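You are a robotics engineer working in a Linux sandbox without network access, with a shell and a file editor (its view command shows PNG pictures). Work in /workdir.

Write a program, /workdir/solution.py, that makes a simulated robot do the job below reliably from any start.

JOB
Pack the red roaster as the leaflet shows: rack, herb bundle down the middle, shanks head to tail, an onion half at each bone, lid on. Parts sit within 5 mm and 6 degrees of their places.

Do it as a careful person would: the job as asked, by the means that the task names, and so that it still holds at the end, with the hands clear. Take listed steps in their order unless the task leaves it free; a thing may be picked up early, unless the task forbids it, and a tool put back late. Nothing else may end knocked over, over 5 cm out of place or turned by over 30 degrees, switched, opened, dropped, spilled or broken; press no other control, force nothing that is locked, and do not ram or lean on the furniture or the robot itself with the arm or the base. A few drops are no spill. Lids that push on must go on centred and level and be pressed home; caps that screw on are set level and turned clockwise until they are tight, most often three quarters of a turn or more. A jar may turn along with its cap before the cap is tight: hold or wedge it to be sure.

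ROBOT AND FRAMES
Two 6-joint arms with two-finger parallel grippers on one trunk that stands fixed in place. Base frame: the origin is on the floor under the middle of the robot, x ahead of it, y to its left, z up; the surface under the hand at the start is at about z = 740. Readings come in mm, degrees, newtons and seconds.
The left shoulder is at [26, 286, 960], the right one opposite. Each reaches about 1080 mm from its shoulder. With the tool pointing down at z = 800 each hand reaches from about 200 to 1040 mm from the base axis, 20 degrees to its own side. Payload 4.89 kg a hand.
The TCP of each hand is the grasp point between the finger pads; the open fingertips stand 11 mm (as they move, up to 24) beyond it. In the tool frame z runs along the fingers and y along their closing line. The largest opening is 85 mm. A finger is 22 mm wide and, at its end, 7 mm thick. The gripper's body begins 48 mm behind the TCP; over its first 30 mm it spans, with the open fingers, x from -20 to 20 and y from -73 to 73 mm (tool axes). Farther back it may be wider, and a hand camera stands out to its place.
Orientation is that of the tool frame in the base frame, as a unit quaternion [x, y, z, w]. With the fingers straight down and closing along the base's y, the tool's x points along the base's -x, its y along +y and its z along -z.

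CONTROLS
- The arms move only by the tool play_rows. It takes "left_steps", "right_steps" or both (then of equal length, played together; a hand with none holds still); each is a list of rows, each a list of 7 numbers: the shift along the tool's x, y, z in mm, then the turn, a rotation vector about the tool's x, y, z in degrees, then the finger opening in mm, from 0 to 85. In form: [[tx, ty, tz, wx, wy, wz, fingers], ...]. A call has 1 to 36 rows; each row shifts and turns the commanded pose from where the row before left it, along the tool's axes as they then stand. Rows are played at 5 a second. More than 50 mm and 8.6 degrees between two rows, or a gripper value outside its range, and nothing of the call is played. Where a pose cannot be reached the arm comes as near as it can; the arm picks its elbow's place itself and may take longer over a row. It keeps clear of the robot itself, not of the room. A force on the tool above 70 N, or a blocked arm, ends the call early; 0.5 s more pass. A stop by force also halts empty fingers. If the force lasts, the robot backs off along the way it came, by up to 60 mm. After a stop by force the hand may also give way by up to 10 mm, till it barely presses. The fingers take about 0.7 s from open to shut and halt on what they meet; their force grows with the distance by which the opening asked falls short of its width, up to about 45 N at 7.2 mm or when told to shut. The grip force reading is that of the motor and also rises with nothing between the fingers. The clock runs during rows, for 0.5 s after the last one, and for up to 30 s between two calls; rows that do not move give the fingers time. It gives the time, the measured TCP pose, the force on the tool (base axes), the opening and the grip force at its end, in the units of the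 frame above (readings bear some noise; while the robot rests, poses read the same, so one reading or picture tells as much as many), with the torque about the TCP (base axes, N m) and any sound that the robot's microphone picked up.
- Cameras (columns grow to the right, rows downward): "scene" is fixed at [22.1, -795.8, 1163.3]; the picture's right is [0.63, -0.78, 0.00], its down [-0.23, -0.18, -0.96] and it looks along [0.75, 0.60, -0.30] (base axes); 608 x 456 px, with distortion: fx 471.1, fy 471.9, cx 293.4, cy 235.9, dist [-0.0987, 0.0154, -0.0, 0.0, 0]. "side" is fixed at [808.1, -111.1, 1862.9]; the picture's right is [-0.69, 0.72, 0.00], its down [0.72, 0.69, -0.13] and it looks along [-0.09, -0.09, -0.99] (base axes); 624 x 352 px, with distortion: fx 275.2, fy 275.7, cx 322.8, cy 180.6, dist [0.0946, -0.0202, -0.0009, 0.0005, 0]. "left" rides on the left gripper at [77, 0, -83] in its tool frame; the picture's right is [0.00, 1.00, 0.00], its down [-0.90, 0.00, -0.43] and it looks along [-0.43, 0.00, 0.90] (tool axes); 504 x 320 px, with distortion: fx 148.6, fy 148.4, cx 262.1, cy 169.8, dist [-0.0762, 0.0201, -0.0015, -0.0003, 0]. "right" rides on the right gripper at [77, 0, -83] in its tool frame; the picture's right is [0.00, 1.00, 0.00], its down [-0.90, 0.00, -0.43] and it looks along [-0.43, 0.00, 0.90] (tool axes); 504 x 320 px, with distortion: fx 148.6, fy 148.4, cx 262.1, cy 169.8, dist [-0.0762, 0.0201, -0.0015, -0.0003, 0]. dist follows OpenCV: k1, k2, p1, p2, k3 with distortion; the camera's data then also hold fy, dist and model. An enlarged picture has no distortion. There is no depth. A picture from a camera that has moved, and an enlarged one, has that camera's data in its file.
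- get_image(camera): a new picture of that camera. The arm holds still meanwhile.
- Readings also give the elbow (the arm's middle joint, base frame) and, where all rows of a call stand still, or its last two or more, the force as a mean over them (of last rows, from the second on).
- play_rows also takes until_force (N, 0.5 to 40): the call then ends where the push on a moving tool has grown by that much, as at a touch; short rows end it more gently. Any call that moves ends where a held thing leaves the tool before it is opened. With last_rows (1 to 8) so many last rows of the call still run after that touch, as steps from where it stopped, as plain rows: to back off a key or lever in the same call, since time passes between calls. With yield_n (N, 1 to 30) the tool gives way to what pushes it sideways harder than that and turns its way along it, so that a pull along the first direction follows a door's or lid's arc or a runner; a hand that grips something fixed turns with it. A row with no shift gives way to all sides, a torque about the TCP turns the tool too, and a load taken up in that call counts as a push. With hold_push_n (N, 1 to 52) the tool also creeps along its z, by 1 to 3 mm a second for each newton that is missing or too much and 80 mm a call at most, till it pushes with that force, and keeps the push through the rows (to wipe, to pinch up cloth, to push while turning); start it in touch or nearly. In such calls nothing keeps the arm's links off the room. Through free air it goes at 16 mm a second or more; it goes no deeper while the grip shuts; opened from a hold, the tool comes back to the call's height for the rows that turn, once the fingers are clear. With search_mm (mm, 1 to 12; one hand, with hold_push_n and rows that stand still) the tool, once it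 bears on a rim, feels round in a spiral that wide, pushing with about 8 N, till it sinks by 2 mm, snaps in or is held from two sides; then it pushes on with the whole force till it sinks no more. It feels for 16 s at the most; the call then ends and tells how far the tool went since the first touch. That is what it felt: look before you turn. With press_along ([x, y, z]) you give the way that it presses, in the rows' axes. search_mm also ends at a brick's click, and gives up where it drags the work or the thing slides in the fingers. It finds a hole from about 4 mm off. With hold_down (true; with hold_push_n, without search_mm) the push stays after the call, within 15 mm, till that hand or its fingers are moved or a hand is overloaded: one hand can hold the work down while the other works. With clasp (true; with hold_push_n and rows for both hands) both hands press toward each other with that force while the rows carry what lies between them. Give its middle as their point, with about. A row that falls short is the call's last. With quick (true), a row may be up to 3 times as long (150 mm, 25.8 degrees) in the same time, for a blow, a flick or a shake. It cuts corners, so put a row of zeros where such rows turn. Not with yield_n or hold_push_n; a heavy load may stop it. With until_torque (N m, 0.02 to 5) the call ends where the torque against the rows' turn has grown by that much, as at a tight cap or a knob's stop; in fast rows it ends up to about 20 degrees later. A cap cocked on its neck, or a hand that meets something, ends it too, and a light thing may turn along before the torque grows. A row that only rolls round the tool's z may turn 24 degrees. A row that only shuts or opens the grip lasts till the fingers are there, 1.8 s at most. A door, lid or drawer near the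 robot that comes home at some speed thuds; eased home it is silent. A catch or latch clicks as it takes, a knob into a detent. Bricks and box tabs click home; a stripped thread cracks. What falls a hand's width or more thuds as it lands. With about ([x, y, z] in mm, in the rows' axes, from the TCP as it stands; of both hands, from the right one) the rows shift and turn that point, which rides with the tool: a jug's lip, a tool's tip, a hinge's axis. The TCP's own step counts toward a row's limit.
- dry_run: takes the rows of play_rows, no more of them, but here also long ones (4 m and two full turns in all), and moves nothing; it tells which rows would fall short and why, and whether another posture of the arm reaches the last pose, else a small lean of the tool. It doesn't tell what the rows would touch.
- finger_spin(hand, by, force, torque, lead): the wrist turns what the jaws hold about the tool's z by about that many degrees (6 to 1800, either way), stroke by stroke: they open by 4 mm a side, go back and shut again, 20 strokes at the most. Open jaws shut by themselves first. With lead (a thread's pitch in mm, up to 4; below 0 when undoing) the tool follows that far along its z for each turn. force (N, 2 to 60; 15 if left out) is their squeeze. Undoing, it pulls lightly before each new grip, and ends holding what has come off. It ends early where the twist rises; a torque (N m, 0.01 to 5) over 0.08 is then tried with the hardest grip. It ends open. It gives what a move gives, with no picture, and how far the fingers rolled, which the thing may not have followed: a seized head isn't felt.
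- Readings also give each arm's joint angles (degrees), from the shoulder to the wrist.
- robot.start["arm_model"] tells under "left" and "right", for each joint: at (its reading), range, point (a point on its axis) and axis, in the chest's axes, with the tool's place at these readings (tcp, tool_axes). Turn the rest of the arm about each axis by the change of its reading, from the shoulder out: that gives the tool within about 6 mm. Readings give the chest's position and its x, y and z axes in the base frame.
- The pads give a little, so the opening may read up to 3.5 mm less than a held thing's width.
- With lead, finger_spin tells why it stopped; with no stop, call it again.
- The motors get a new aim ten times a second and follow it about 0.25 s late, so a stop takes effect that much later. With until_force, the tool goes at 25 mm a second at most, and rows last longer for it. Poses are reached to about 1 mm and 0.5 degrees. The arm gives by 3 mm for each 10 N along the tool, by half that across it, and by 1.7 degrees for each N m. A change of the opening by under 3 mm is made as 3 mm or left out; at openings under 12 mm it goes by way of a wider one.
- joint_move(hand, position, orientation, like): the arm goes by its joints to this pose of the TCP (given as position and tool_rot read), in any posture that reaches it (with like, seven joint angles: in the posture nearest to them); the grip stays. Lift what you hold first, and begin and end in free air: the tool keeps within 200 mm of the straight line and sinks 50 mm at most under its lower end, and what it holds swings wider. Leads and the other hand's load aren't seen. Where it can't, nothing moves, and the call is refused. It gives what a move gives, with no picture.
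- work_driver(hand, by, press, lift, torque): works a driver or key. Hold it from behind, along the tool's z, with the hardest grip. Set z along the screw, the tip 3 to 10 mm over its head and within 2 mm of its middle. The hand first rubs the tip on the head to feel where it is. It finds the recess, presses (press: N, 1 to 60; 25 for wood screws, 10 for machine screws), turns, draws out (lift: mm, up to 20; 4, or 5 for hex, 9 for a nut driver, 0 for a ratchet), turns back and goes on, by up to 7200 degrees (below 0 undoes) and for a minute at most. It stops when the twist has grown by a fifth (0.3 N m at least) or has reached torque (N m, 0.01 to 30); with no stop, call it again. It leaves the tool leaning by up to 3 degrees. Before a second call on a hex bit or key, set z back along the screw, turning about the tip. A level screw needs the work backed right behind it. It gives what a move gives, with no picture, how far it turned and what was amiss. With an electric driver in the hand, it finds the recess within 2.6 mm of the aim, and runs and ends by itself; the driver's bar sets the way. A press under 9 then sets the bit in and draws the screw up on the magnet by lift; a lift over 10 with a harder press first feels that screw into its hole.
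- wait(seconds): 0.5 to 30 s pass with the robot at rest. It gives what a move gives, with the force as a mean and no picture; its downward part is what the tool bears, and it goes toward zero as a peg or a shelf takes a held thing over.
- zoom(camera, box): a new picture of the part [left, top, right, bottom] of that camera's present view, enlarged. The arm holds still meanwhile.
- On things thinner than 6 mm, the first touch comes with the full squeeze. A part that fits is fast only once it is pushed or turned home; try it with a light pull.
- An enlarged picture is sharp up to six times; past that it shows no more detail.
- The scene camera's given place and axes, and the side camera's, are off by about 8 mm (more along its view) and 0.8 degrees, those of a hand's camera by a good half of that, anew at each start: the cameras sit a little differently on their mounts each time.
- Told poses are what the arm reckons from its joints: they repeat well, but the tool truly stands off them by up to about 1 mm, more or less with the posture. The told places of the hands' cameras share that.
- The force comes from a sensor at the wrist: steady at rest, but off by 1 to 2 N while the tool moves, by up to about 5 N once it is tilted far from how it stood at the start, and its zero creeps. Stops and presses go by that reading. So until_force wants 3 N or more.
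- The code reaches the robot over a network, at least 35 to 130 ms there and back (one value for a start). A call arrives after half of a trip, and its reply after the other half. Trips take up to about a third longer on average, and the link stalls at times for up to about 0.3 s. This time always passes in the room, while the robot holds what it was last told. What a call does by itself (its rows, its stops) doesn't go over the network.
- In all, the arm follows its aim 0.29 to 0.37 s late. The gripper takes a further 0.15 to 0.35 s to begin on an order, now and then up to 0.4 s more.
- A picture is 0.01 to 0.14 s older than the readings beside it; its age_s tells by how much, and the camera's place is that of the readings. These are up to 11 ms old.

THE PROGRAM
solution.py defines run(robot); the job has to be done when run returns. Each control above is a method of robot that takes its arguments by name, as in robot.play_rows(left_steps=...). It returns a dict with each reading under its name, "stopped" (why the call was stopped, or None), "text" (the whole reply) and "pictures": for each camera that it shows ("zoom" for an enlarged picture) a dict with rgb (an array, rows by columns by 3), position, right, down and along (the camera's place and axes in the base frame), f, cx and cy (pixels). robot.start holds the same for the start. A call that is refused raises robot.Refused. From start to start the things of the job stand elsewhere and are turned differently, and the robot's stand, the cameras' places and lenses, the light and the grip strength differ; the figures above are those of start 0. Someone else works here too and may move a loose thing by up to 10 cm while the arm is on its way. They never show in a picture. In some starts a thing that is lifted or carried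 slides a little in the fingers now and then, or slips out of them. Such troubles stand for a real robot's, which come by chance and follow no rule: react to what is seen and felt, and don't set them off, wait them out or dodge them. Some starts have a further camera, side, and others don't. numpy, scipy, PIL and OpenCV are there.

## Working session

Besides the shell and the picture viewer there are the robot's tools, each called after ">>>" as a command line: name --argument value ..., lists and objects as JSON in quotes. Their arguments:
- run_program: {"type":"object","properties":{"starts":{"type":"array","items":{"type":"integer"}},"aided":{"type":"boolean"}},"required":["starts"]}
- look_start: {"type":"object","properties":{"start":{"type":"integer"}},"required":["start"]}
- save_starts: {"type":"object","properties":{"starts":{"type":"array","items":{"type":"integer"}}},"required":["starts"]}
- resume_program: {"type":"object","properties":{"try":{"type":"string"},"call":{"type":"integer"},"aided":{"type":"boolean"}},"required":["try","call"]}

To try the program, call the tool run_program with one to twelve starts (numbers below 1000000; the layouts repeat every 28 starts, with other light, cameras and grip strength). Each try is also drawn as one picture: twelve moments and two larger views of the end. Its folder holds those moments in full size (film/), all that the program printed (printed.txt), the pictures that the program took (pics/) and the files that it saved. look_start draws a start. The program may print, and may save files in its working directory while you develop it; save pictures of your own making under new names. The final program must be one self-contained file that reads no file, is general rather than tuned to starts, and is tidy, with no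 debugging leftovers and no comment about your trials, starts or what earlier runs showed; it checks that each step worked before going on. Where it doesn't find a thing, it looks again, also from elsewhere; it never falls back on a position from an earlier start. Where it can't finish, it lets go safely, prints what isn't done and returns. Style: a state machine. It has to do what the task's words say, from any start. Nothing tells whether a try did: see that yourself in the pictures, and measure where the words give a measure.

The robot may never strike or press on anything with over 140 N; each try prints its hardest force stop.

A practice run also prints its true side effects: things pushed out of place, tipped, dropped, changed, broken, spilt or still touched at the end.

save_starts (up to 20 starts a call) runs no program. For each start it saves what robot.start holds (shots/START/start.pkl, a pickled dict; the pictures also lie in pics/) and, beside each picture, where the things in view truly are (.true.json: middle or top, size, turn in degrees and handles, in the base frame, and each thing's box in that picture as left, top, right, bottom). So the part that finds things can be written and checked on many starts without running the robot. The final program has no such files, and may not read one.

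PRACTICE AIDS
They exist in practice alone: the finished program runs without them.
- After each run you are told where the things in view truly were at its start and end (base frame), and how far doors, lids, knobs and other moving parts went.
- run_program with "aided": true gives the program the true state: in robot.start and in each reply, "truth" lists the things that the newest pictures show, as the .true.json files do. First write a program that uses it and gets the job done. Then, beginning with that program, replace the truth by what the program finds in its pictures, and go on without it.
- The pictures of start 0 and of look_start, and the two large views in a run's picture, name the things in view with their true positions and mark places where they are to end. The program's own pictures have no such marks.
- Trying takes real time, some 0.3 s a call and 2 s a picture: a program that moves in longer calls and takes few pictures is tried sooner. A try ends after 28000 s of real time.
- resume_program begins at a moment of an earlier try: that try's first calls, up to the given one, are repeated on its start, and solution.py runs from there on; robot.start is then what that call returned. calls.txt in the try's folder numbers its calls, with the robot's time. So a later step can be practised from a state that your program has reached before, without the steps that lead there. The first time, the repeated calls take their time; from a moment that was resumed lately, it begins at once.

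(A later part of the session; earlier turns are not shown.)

View /workdir/pics/m.png

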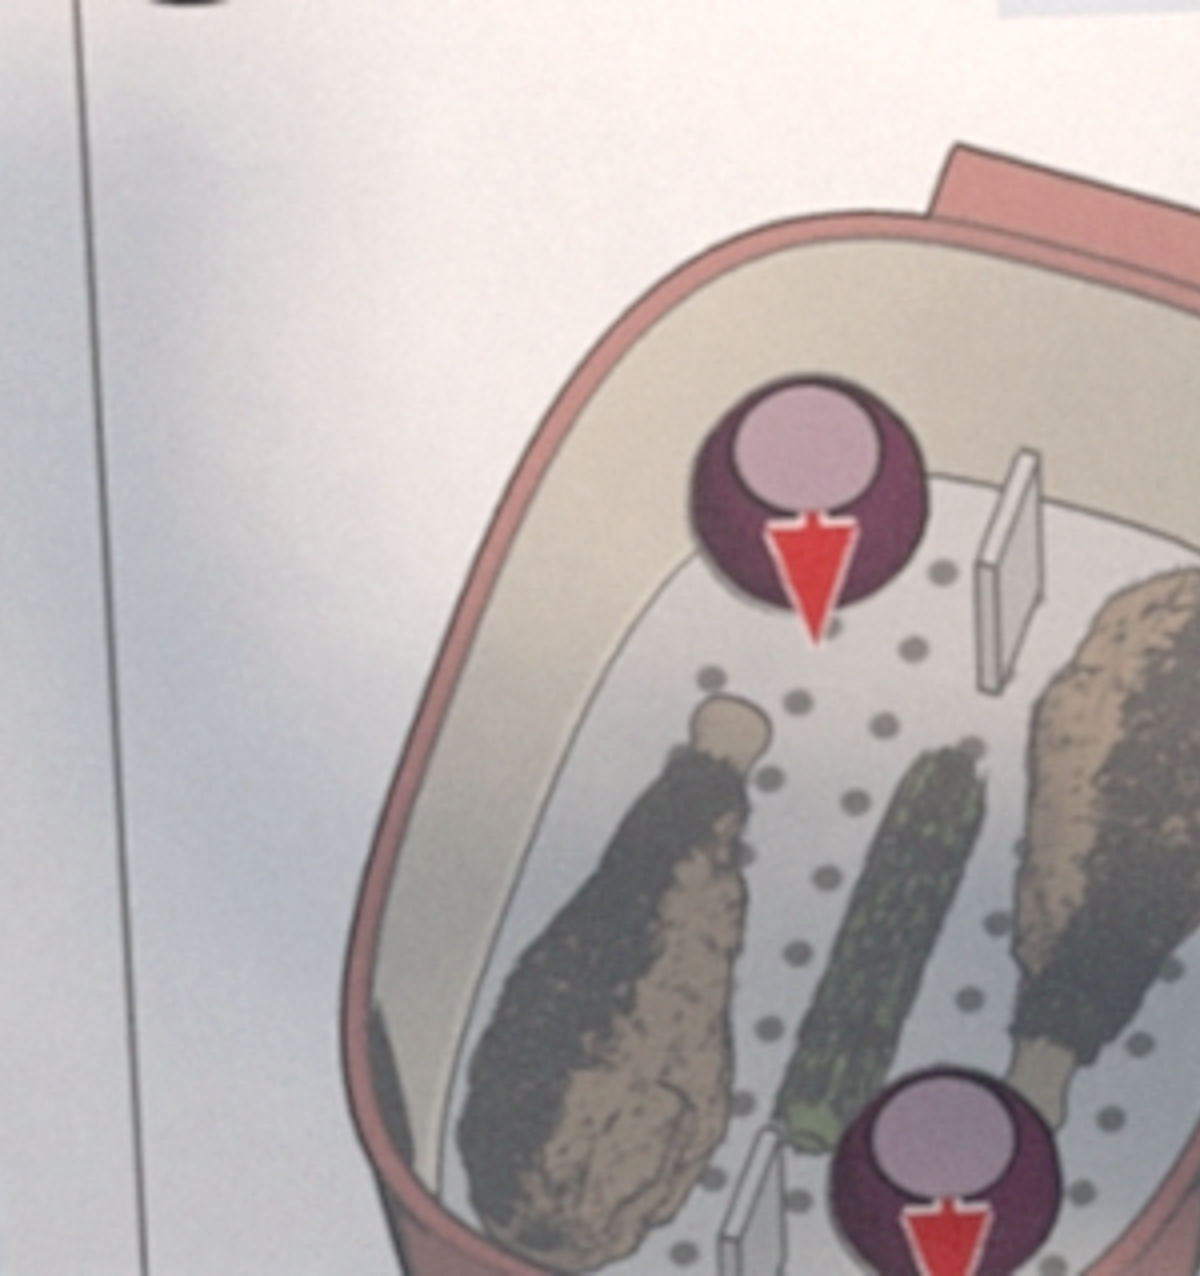

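View /workdir/pics/m2.png

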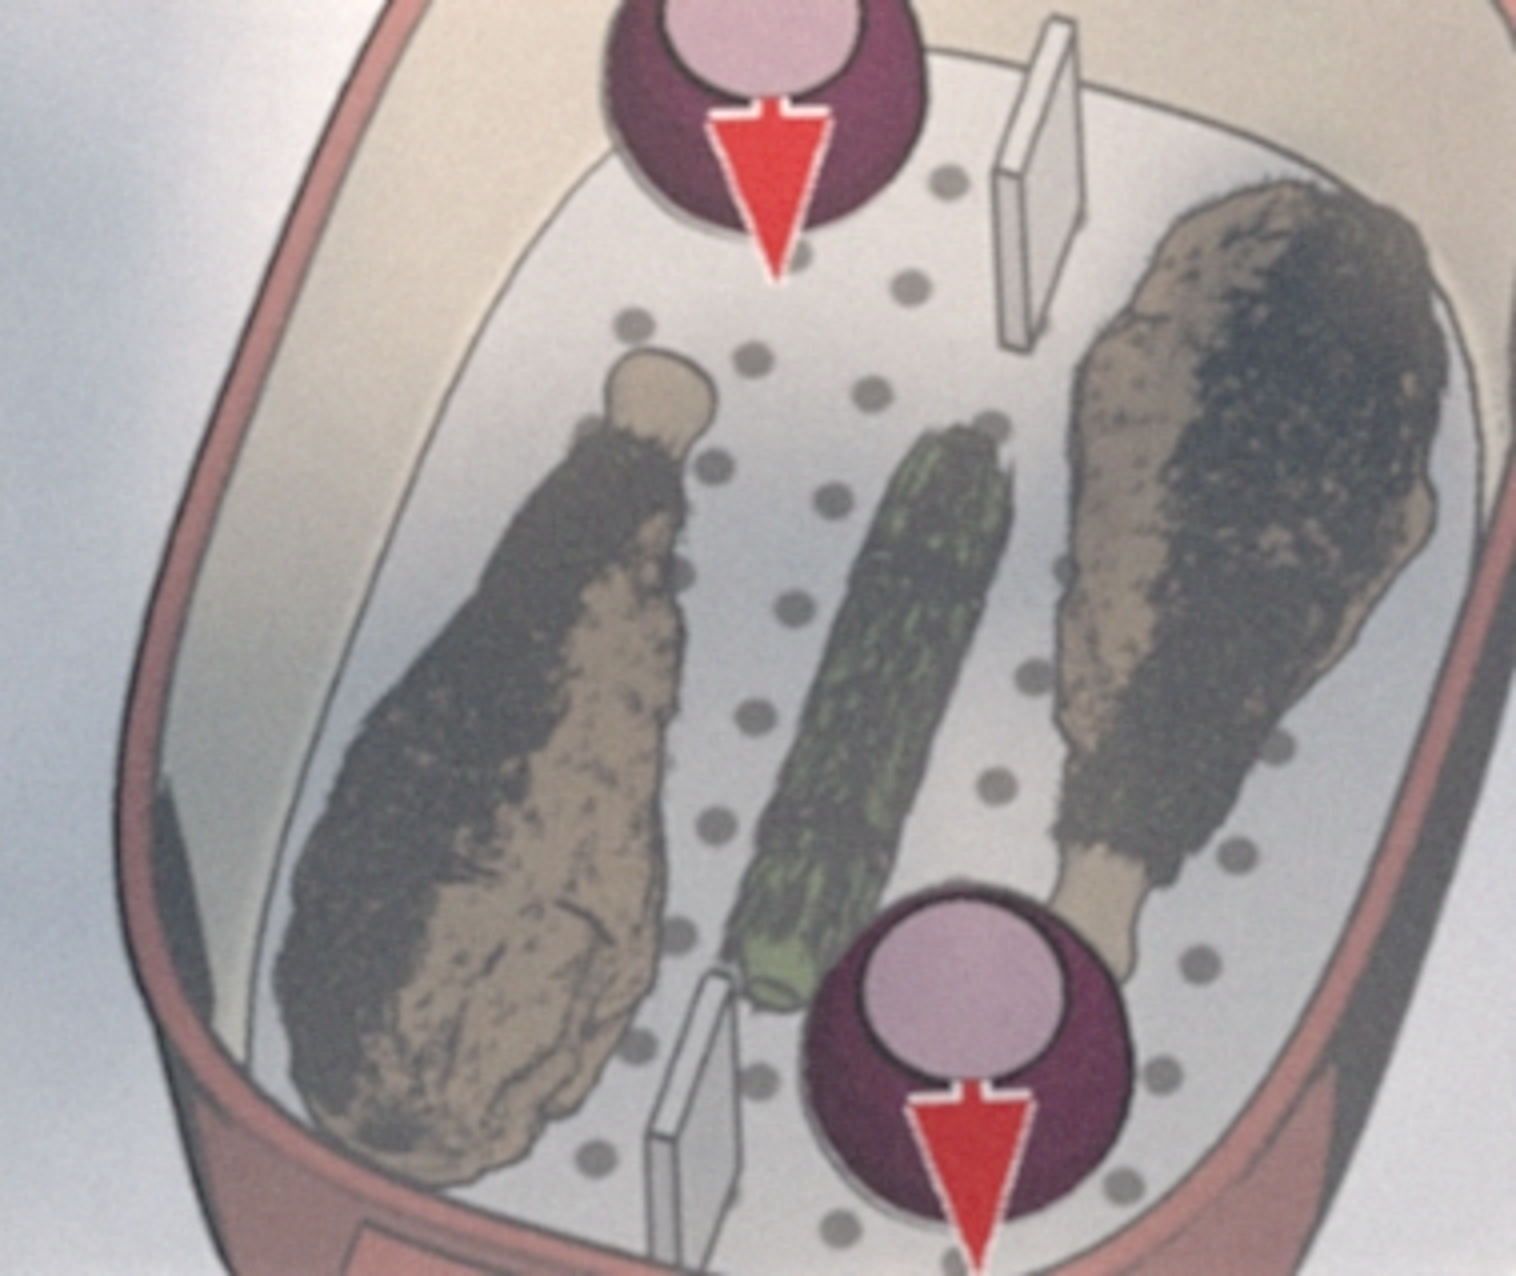

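```bash
cd /workdir; ls; ls dev runs; cat dev/lib0.py; cat dev/cam.py; cat dev/holes.py
```

```text
dev
pics
runs
shots
solution.py
start0
tab.py
dev:
cal.py
cam.py
carve.py
fitshank.py
holes.py
lib0.py
mont.py
orbit0.pkl
rect.py
shankC.npy
tab2.py
tex.npy
x1.py
x2.py
x3.py
x4.py
x5.py
x6.py

runs:
002_start1
004_start0
005_start0
006_start0
007_start0
008_start0
009_start0
010_start0
import numpy as np
from scipy.spatial.transform import Rotation as Rot
DOWN=np.diag([-1.,1,-1])
CAMP=np.array([77.,0,-83])
CAMR=np.array([[0,1,0],[-0.9028,0,-0.4301],[-0.4301,0,0.9028]]).T
def Rz(a): return Rot.from_euler('z',a,degrees=True).as_matrix()
def Ry(a): return Rot.from_euler('y',a,degrees=True).as_matrix()
def Rx(a): return Rot.from_euler('x',a,degrees=True).as_matrix()
class Bot:
    def __init__(s,robot):
        s.r=robot; s.last=robot.start; s.grip={h:min(85,robot.start[h+'_width']) for h in('left','right')}
    def pose(s,h):
        return np.array(s.last[h+'_position'],float),Rot.from_quat(s.last[h+'_tool_rot']).as_matrix()
    def rows(s,h,p,R,g,step=40,turn=8,p0=None,R0=None):
        if p0 is None: p0,R0=s.pose(h)
        rv=Rot.from_matrix(R0.T@R).as_rotvec()
        n=int(max(1,np.ceil(np.linalg.norm(p-p0)/step),np.ceil(np.degrees(np.linalg.norm(rv))/turn)))
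        out=[];Rc=R0
        for i in range(n):
            out.append([*map(float,Rc.T@(p-p0)/n),*map(float,np.degrees(rv)/n),float(g)])
            Rc=Rc@Rot.from_rotvec(rv/n).as_matrix()
        return out
    def play(s,h,rows,**k):
        for i in range(0,len(rows),36):
            s.last=s.r.play_rows(**{h+'_steps':rows[i:i+36]},**k)
            if s.last['stopped']: print('STOP',s.last['stopped']); break
        return s.last
    def move(s,h,p,R,g=None,step=40,turn=8,**k):
        if g is not None: s.grip[h]=g
        p=np.array(p,float)
        r=s.play(h,s.rows(h,p,R,s.grip[h],step,turn),**k)
        q,Q=s.pose(h)
        print('move',h,p.round(1),'err',(q-p).round(1),np.degrees(Rot.from_matrix(Q@R.T).as_rotvec()).round(2),'F',r[h+'_ft_force'],'T',r[h+'_torque'],'w',r[h+'_width'],r[h+'_finger_force'],'t',r['clock'])
        return r
    def fingers(s,h,g,n=1):
        s.grip[h]=g
        r=s.play(h,[[0,0,0,0,0,0,float(g)]]*n)
        print('fingers',h,g,'F',r[h+'_ft_force'],'T',r[h+'_torque'],'w',r[h+'_width'],r[h+'_finger_force'],'t',r['clock'])
        return r
def campose(c,along,down):
    along=np.array(along,float);along/=np.linalg.norm(along)
    down=np.array(down,float);down-=along*(down@along);down/=np.linalg.norm(down)
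    Rc=np.stack([np.cross(down,along),down,along],1)
    R=Rot.from_matrix(Rc@CAMR.T).as_matrix()
    return np.array(c)-R@CAMP,R
def proj(c,P):
    P=np.atleast_2d(P)-c['position']
    z=P@c['along']; x=P@c['right']/z; y=P@c['down']/z
    k1,k2,p1,p2,k3=c.get('dist',[0,0,0,0,0])
    r2=x*x+y*y; g=1+k1*r2+k2*r2*r2
    xd=x*g+2*p1*x*y+p2*(r2+2*x*x); yd=y*g+p1*(r2+2*y*y)+2*p2*x*y
    return np.stack([c['f']*xd+c['cx'],c.get('fy',c['f'])*yd+c['cy']],1)
def truth(rep,name):
    return [t for t in rep['truth'] if t['name']==name]
def look(b,h,T,az,el,d,size,lift=0,full=False):
    """camera at azimuth az (direction it looks toward), elevation el"""
    T=np.array(T,float)
    a=np.radians(az);e=np.radians(el)
    al=np.array([np.cos(a)*np.cos(e),np.sin(a)*np.cos(e),-np.sin(e)])
    dn=np.array([np.cos(a)*np.sin(e),np.sin(a)*np.sin(e),np.cos(e)])
    l=np.radians(lift)
    p,R=campose(T-al*d,al*np.cos(l)+dn*np.sin(l),dn)
    p0,R0=b.pose(h)
    rows=b.rows(h,p,R,b.grip[h],step=45,turn=8.4)
    if len(rows)>36:
        print('too long');return
    dr=b.r.dry_run(**{h+'_steps':rows})
    if 'short' in dr['text'] and 'no row' not in dr['text'].lower():
        print('DRY',az,el,dr['text'][:300])
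    b.move(h,p,R,step=45,turn=8.4)
    p,R=b.pose(h)
    Rc=R@CAMR;c=p+R@CAMP
    cam=dict(position=c,right=Rc[:,0],down=Rc[:,1],along=Rc[:,2],f=148.6,cx=262.1,cy=169.8,dist=[-0.0762,0.0201,0,0,0])
    u,v=proj(cam,T)[0]
    hh=max(27,148.6*size/2/np.linalg.norm(T-c)); w=hh*504/320
    box=[max(0,u-w),max(0,v-hh),min(504,u+w),min(320,v+hh)]
    if full: b.r.get_image(camera=h)
    return b.r.zoom(camera=h,box=[int(round(x)) for x in box])
def show(robot,*names,cam='side'):
    g=robot.get_image(camera=cam)
    for t in g.get('truth',[]):
        if any(n in t['name'] for n in names): print('   TRUE',t['name'],t['centre'],t['yaw'],t['tilt'],t['foot_top_z'])
    return g
import numpy as np, json, cv2
from PIL import Image
def load(path):
    path=path.replace('.png','')
    c=json.load(open(path+'.json'))
    for k in ('position','right','down','along'): c[k]=np.array(c[k],float)
    c['rgb']=np.array(Image.open(path+'.png').convert('RGB'))
    return c
def ray(c,uv):
    uv=np.atleast_2d(np.array(uv,float))
    K=np.array([[c['f'],0,c['cx']],[0,c.get('fy',c['f']),c['cy']],[0,0,1]])
    d=np.array(c.get('dist',[0,0,0,0,0]),float)
    n=cv2.undistortPointsIter(uv[:,None,:],K,d,None,None,(3,50,1e-9))[:,0]
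    return n[:,:1]*c['right']+n[:,1:]*c['down']+c['along']
def onplane(c,uv,z):
    r=ray(c,uv); t=(z-c['position'][2])/r[:,2]
    return c['position']+r*t[:,None]
def proj(c,P):
    P=np.atleast_2d(P)-c['position']
    z=P@c['along']; x=P@c['right']/z; y=P@c['down']/z
    k1,k2,p1,p2,k3=c.get('dist',[0,0,0,0,0])
    r2=x*x+y*y; g=1+k1*r2+k2*r2*r2
    xd=x*g+2*p1*x*y+p2*(r2+2*x*x); yd=y*g+p1*(r2+2*y*y)+2*p2*x*y
    return np.stack([c['f']*xd+c['cx'],c.get('fy',c['f'])*yd+c['cy']],1)
def tri(obs):
    A=np.zeros((3,3));b=np.zeros(3)
    for c,uv in obs:
        r=ray(c,uv)[0]; r/=np.linalg.norm(r); M=np.eye(3)-np.outer(r,r); A+=M; b+=M@c['position']
    return np.linalg.solve(A,b)
import sys; sys.path.insert(0,'/workdir/dev')
from cam import *
from scipy.spatial.transform import Rotation as Rot
from scipy.optimize import least_squares
from scipy.spatial import cKDTree
import glob
GRID=np.array([(i,j) for i in range(-5,6) for j in range(-3,4) if abs(i)<=3 or abs(i)+abs(j)<=6],float)
def blobs(rgb,rad):
    g=np.log(cv2.GaussianBlur(rgb.astype(np.float32).mean(2),(0,0),0.8)+8)
    k=int(rad*2+1)*2+1
    bh=cv2.morphologyEx(g,cv2.MORPH_BLACKHAT,cv2.getStructuringElement(cv2.MORPH_ELLIPSE,(k,k)))
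    sm=cv2.GaussianBlur(bh,(0,0),rad*0.5)
    pk=(sm==cv2.dilate(sm,np.ones((k,k))))&(sm>0.15)
    out=[]
    r=int(rad*2+1)
    for v,u in zip(*np.nonzero(pk)):
        if min(u,v)<r or u>=g.shape[1]-r or v>=g.shape[0]-r: continue
        p=bh[v-r:v+r+1,u-r:u+r+1]; t=p[r,r]*0.45
        n,l=cv2.connectedComponents((p>t).astype(np.uint8))
        m=l==l[r,r]
        if m[0].any() or m[-1].any() or m[:,0].any() or m[:,-1].any(): continue
        w=np.minimum((p-t)*m,t*0.6); yy,xx=np.mgrid[-r:r+1,-r:r+1]
        if w.sum()<=0: continue
        out.append((u+(w*xx).sum()/w.sum(),v+(w*yy).sum()/w.sum(),m.sum()))
    return np.array(out)
def corrected(c,m):
    Rc=np.stack([c['right'],c['down'],c['along']],1)
    u,_,vt=np.linalg.svd(Rc);Rc=u@vt
    d=dict(c); d['position']=c['position']+Rc@m[:3]
    Rn=Rc@Rot.from_rotvec(np.radians(m[3:6])).as_matrix()
    d['right'],d['down'],d['along']=Rn.T
    if len(m)>6:
        d['f']=c['f']*(1+m[6])
    return d
def holes3(q,pitch=(18,18)):
    a=np.radians(q[3]);P=GRID*pitch
    return np.stack([q[0]+P[:,0]*np.cos(a)-P[:,1]*np.sin(a),q[1]+P[:,0]*np.sin(a)+P[:,1]*np.cos(a),np.full(len(P),q[2])],1)
def match(c,q0,pitch=18):
    d=np.linalg.norm(c['position']-q0[:3])
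    B=blobs(c['rgb'],c['f']*3/d)
    W=onplane(c,B[:,:2],q0[2])[:,:2]
    tr=cKDTree(W);best=None
    for dx in np.arange(-12,13,2):
        for dy in np.arange(-12,13,2):
            for da in (-2,0,2):
                H=holes3(q0+[dx,dy,0,da],(pitch,pitch))[:,:2]
                dd,ii=tr.query(H); s=np.exp(-dd**2/18).sum()
                if best is None or s>best[0]: best=(s,dd,ii)
    s,dd,ii=best; ok=dd<6
    for th in (4,1.5,1.2):
        Hm,_=cv2.findHomography(GRID[ok],B[ii[ok],:2],cv2.RANSAC,1.5)
        uv=cv2.perspectiveTransform(GRID[None],Hm)[0]
        dd,ii=cKDTree(B[:,:2]).query(uv); ok=dd<th
    return np.nonzero(ok)[0],B[ii[ok],:2],dd[ok]
if __name__=='__main__':
    fs=sorted(glob.glob('runs/006_start0/pics/*zoom.png'))[:12]
    cs=[load(f) for f in fs]
    q0=np.array([750,-125,748,-5.])
    ms=[match(c,q0) for c in cs]
    for f,m in zip(fs,ms): print(f,len(m[0]),np.sqrt((m[2]**2).mean()))
    def res(x):
        H=holes3(x[:4],x[4:6])
        return np.concatenate([(proj(corrected(c,x[6:]),H[m[0]])-m[1]).ravel() for c,m in zip(cs,ms)])
    for n in (6,7):
        r=least_squares(res,np.r_[q0,18,18,np.zeros(n)],loss='soft_l1',f_scale=0.5,x_scale='jac')
        print(r.x.round(3),np.sqrt((r.fun**2).mean()))
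        i=0
        for m in ms:
            e=r.fun[i:i+2*len(m[0])].reshape(-1,2);i+=2*len(m[0]);print(e.mean(0).round(2),e.std(0).round(2))
```

```bash
cd /workdir; cat dev/cal.py; cat dev/fitshank.py; cat dev/rect.py; cat tab.py; cat dev/mont.py
```

```text
import sys; sys.path.insert(0,'/workdir/dev')
from holes import *
def calib(fs,q0,zfix=None,verbose=True):
    cs=[load(f) for f in fs]
    ms=[match(c,np.array(q0,float)) for c in cs]
    def res(x):
        H=holes3(x[:4])
        return np.concatenate([(proj(corrected(c,x[4:]),H[m[0]])-m[1]).ravel() for c,m in zip(cs,ms)])
    r=least_squares(res,np.r_[q0,np.zeros(6)],loss='soft_l1',f_scale=0.5,x_scale='jac')
    if verbose:
        print(r.x.round(3),np.sqrt((r.fun**2).mean()))
        i=0
        for m in ms:
            e=r.fun[i:i+2*len(m[0])].reshape(-1,2);i+=2*len(m[0]);print(len(m[0]),e.mean(0).round(2),e.std(0).round(2))
    return r.x
if __name__=='__main__':
    calib(sorted(glob.glob('runs/008_start0/pics/*zoom.png'))[:8],[750,-125,749,-5])
    calib(sorted(glob.glob('runs/006_start0/pics/*zoom.png'))[:12],[750,-125,749,-5])
import sys; sys.path.insert(0,'/workdir/dev')
from rect import *
import pickle
from scipy.ndimage import distance_transform_edt as edt, map_coordinates
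XS=np.array([-62.5,-61.5,-59,-55,-50,-44,-37,-30,-22,-14,-6,2,10,18,26,34,41,46,50,54,58,61,62.5])
NA=48;K=4
TH=np.arange(NA)*2*np.pi/NA
BAS=np.stack([np.ones(NA)]+[f(k*TH) for k in range(1,K+1) for f in (np.cos,np.sin)])
DIR=np.stack([0*TH,np.cos(TH),np.sin(TH)],1)
def mesh(C):
    r=C@BAS
    V=r[...,None]*DIR; V[...,0]=XS[:,None]
    return V
def normals(V):
    a=np.gradient(V,axis=0);b=np.roll(V,-1,1)-np.roll(V,1,1)
    N=np.cross(b,a);return N/np.maximum(1e-9,np.linalg.norm(N,axis=2,keepdims=True))
def rim(c,W,N):
    uv=proj(c,W.reshape(-1,3)).reshape(*W.shape[:2],2)
    m=np.zeros(c['rgb'].shape[:2],np.uint8)
    for a,b in zip(uv[:-1],uv[1:]):
        cv2.fillConvexPoly(m,cv2.convexHull((np.vstack([a,b])*16).round().astype(np.int32)),1,shift=4)
    d=edt(m)
    v=W-c['position'];v/=np.linalg.norm(v,axis=2,keepdims=True)
    dd=map_coordinates(d,[uv[...,1],uv[...,0]],order=1,cval=99)
    nv=(N*v).sum(2)
    ok=(dd<1.6)&((np.abs(nv)<0.1)|(np.arange(len(XS))[:,None]%(len(XS)-1)==0))
    ok&=(uv[...,1]>3)&(uv[...,1]<315)
    return ok,uv,v,m
if __name__=='__main__':
    cs=pickle.load(open('dev/orbit0.pkl','rb'))
    O=np.array([721.5,399.5,767.]);R=Rz(-1)
    C=np.zeros((len(XS),len(BAS)));C[:,0]=np.interp(XS,[-62.5,-59,-55,-45,-30,-10,10,30,45,52,58,62.5],[5,14,19,24,26,24,19,13,8,6,7.5,4])
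    for c in cs:
        c['sd']=np.where(c['mask'],-(edt(c['mask'])-.5),edt(~c['mask'])-.5);c['sh']=np.zeros(2)
    n=C.size
    for it in range(14):
        V=mesh(C);N=normals(V)@R.T;W=V@R.T+O
        A=[];b=[];w=[]
        for c in cs:
            ok,uv,v,m=rim(c,W,N);uv=uv+c['sh']
            i,j=np.nonzero(ok)
            e=map_coordinates(c['sd'],[uv[i,j,1],uv[i,j,0]],order=1)
            sc=((W[i,j]-c['position'])@c['along'])/c['f']
            n2=np.stack([N[i,j]@c['right'],N[i,j]@c['down']],1)
            ww=1/(1+(e*sc/np.where(e>0,0.8,1.2))**2)
            if it>3: c['sh']+=0.5*np.linalg.solve((n2.T*ww)@n2+3*np.eye(2),-(n2.T*ww)@e-3*c['sh'])
            g=(N[i,j]*(DIR[j]@R.T)).sum(1)
            a=np.zeros((len(i),*C.shape));a[np.arange(len(i)),i]=BAS.T[j]*g[:,None]
            A.append(a.reshape(len(i),-1));b.append(-e*sc);w.append(ww)
        A=np.vstack(A);b=np.concatenate(b);w=np.concatenate(w)
        D=np.diff(np.eye(len(XS)),1,axis=0);lam=np.array([0.02,1,1,2,2,3,3,4,4])
        S=np.kron(D.T@D,np.diag(lam))+np.kron(np.eye(len(XS)),np.diag([0,.05,.05,.3,.3,1,1,2,2]))
        C+=0.7*np.linalg.solve((A.T*w)@A+S+np.eye(n)*.5,(A.T*w)@b-S@C.ravel()).reshape(C.shape)
        print(it,len(b),np.median(np.abs(b)))
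    np.set_printoptions(linewidth=150,suppress=True);print(np.c_[XS,C].round(1));V=mesh(C);print(V.min((0,1)),V.max((0,1)))
    print(np.array([c['sh'] for c in cs]).round(1).T)
    np.save('dev/shankC.npy',C)
    vis=[];N=normals(V)@R.T;W=V@R.T+O
    T=[];Wt=[]
    xs=np.arange(-62,62.1,.5);th=np.radians(np.arange(-180,180,1.))
    Cf=np.stack([np.interp(xs,XS,C[:,k]) for k in range(9)],1);B=np.stack([np.ones(360)]+[f(k*th) for k in range(1,K+1) for f in (np.cos,np.sin)])
    Vf=(Cf@B)[...,None]*np.stack([0*th,np.cos(th),np.sin(th)],1);Vf[...,0]=xs[:,None];Nf=normals(Vf)@R.T;Wf=Vf@R.T+O
    for c in cs:
        ok,uv,v,m=rim(c,W,N)
        im=(255*(c['rgb']/255.)**0.6).astype(np.uint8)
        for p in uv[ok]+c['sh']: cv2.circle(im,tuple(p.round().astype(int)),0,(255,0,255))
        vis.append(im[:,80:424])
        q=(proj(c,Wf.reshape(-1,3))+c['sh']).reshape(len(xs),360,2).astype(np.float32)
        v=c['position']-Wf;v/=np.linalg.norm(v,axis=2,keepdims=True)
        t=cv2.remap(c['rgb'],q[...,0],q[...,1],cv2.INTER_LINEAR).astype(float)
        T.append(t);Wt.append(np.clip((Nf*v).sum(2)-0.3,0,1)**3/(1+(t[...,2]/50)**4))
    T=np.array(T);Wt=np.array(Wt)[...,None];tex=(T*Wt).sum(0)/(Wt.sum(0)+1e-9)
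    np.save('dev/tex.npy',tex)
    Image.fromarray(np.clip(255*(tex/120)**0.8,0,255).astype(np.uint8)).resize((1080,747)).save('pics/m2.png')
    Image.fromarray(np.vstack([np.hstack(vis[i:i+6]) for i in range(0,24,6)])).save('pics/m.png')
import sys; sys.path.insert(0,'/workdir/dev')
from holes import *
def Rz(a): return Rot.from_euler('z',a,degrees=True).as_matrix()
def rect(c,O,U,V,ur,vr,s=3,grid=10):
    us=np.arange(ur[0],ur[1],1/s);vs=np.arange(vr[1],vr[0],-1/s)
    uu,vv=np.meshgrid(us,vs)
    P=np.array(O)+uu.reshape(-1,1)*U+vv.reshape(-1,1)*V
    uv=proj(c,P).astype(np.float32).reshape(*uu.shape,2)
    im=cv2.remap(c['rgb'],uv[...,0],uv[...,1],cv2.INTER_CUBIC)
    im=(255*(im/255.)**0.7).astype(np.uint8)
    if grid:
        for u in range(int(np.ceil(ur[0]/grid))*grid,int(ur[1]),grid):
            for v in range(int(np.ceil(vr[0]/grid))*grid,int(vr[1]),grid):
                x=int(round((u-ur[0])*s));y=int(round((vr[1]-v)*s))
                cv2.circle(im,(x,y),2 if (u%50==0 and v%50==0) else 1,(0,255,0) if (u==0 or v==0) else (255,255,0),-1)
    return im
M0=np.array([-0.56,1.5,0.1,0.055,0.592,-0.19])
if __name__=='__main__':
    L=lambda n:corrected(load('runs/006_start0/pics/%03d_zoom'%n),M0)
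    R=Rz(-5);O=np.array([749.9,-125,740])
    a=rect(L(20),O-R[:,1]*2,R[:,0],R[:,2],(-125,125),(-5,70),5)
    b=rect(L(39),O+R[:,1]*2,R[:,0],R[:,2],(-125,125),(-5,70),5)
    c=rect(L(43),O+[0,0,9.2],R[:,0],R[:,1],(-125,125),(-80,80),5)
    d=rect(L(43),O+[0,0,62],R[:,0],R[:,1],(-125,125),(-15,15),5)
    Image.fromarray(np.vstack([a,b,c,d])).save('pics/m.png')
    R=Rz(2);O=np.array([752,-324,740])
    a=rect(L(46),O+[0,0,87],R[:,0],R[:,1],(-150,150),(-100,100),4)
    b=rect(L(46),O+[0,0,5],R[:,0],R[:,1],(-150,150),(-100,100),4)
    R=Rz(1);O=np.array([753,-538,740])
    c=rect(L(80),O+[0,0,8],R[:,0],R[:,1],(-150,150),(-100,100),4)
    d=rect(L(93),O,R[:,1],R[:,2],(-150,150),(-5,70),4)
    Image.fromarray(np.vstack([a,c,d])).save('pics/m2.png')
import json,glob,pickle
for s in range(28):
    seen={}
    for f in sorted(glob.glob(f'shots/{s}/pics/*.true.json')):
        for t in json.load(open(f))['things']:
            seen[(t['name'],tuple(t['centre']))]=t
    st=pickle.load(open(f'shots/{s}/start.pkl','rb'))
    print('---',s,list(st['pictures']),st['left_position'],st['right_position'], {c:(p['rgb'].shape[:2],p['f']) for c,p in st['pictures'].items()})
    for k in sorted(seen):
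        t=seen[k]; print('   ',t['name'],t['centre'],t['size'],t['yaw'],t['tilt'],t['foot_top_z'],{a:b for a,b in t.items() if a not in('name','centre','size','yaw','tilt','foot_top_z','box')} or '')
import sys
from PIL import Image
def mont(files,out,cols=2,rot=False,scale=1):
    ims=[Image.open(f).convert('RGB') for f in files]
    if rot: ims=[i.rotate(180) for i in ims]
    if scale!=1: ims=[i.resize((int(i.width*scale),int(i.height*scale)),Image.LANCZOS) for i in ims]
    w=max(i.width for i in ims);h=max(i.height for i in ims)
    M=Image.new('RGB',(w*cols,h*((len(ims)+cols-1)//cols)))
    for k,i in enumerate(ims): M.paste(i,((k%cols)*w,(k//cols)*h))
    M.save(out)
if __name__=='__main__':
    out=sys.argv[1];cols=int(sys.argv[2]);rot=int(sys.argv[3]);sc=float(sys.argv[4])
    mont(sys.argv[5:],out,cols,rot,sc)
```

```bash
cd /workdir; python3 dev/mont.py pics/m.png 2 1 2 runs/005_start0/pics/018_zoom.png runs/005_start0/pics/019_zoom.png runs/006_start0/pics/120_zoom.png runs/006_start0/pics/121_zoom.png runs/006_start0/pics/122_zoom.png runs/006_start0/pics/123_zoom.png; ls runs/005_start0/pics | head -60; ls runs/006_start0/pics | grep png | tail -22
```

```text
000_left.json
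000_left.png
000_right.json
000_right.png
000_scene.json
000_scene.png
000_side.json
000_side.png
002_right.json
002_right.png
003_zoom.json
003_zoom.png
005_zoom.json
005_zoom.png
006_zoom.json
006_zoom.png
009_zoom.json
009_zoom.png
010_zoom.json
010_zoom.png
012_zoom.json
012_zoom.png
013_zoom.json
013_zoom.png
015_zoom.json
015_zoom.png
016_zoom.json
016_zoom.png
018_zoom.json
018_zoom.png
019_zoom.json
019_zoom.png
022_zoom.json
022_zoom.png
023_zoom.json
023_zoom.png
025_zoom.json
025_zoom.png
026_zoom.json
026_zoom.png
028_zoom.json
028_zoom.png
029_zoom.json
029_zoom.png
083_zoom.png
086_zoom.png
090_zoom.png
093_zoom.png
096_zoom.png
100_zoom.png
104_zoom.png
105_zoom.png
106_zoom.png
107_zoom.png
109_zoom.png
110_zoom.png
111_zoom.png
112_zoom.png
114_zoom.png
115_zoom.png
116_zoom.png
117_zoom.png
120_zoom.png
121_zoom.png
122_zoom.png
123_zoom.png
```

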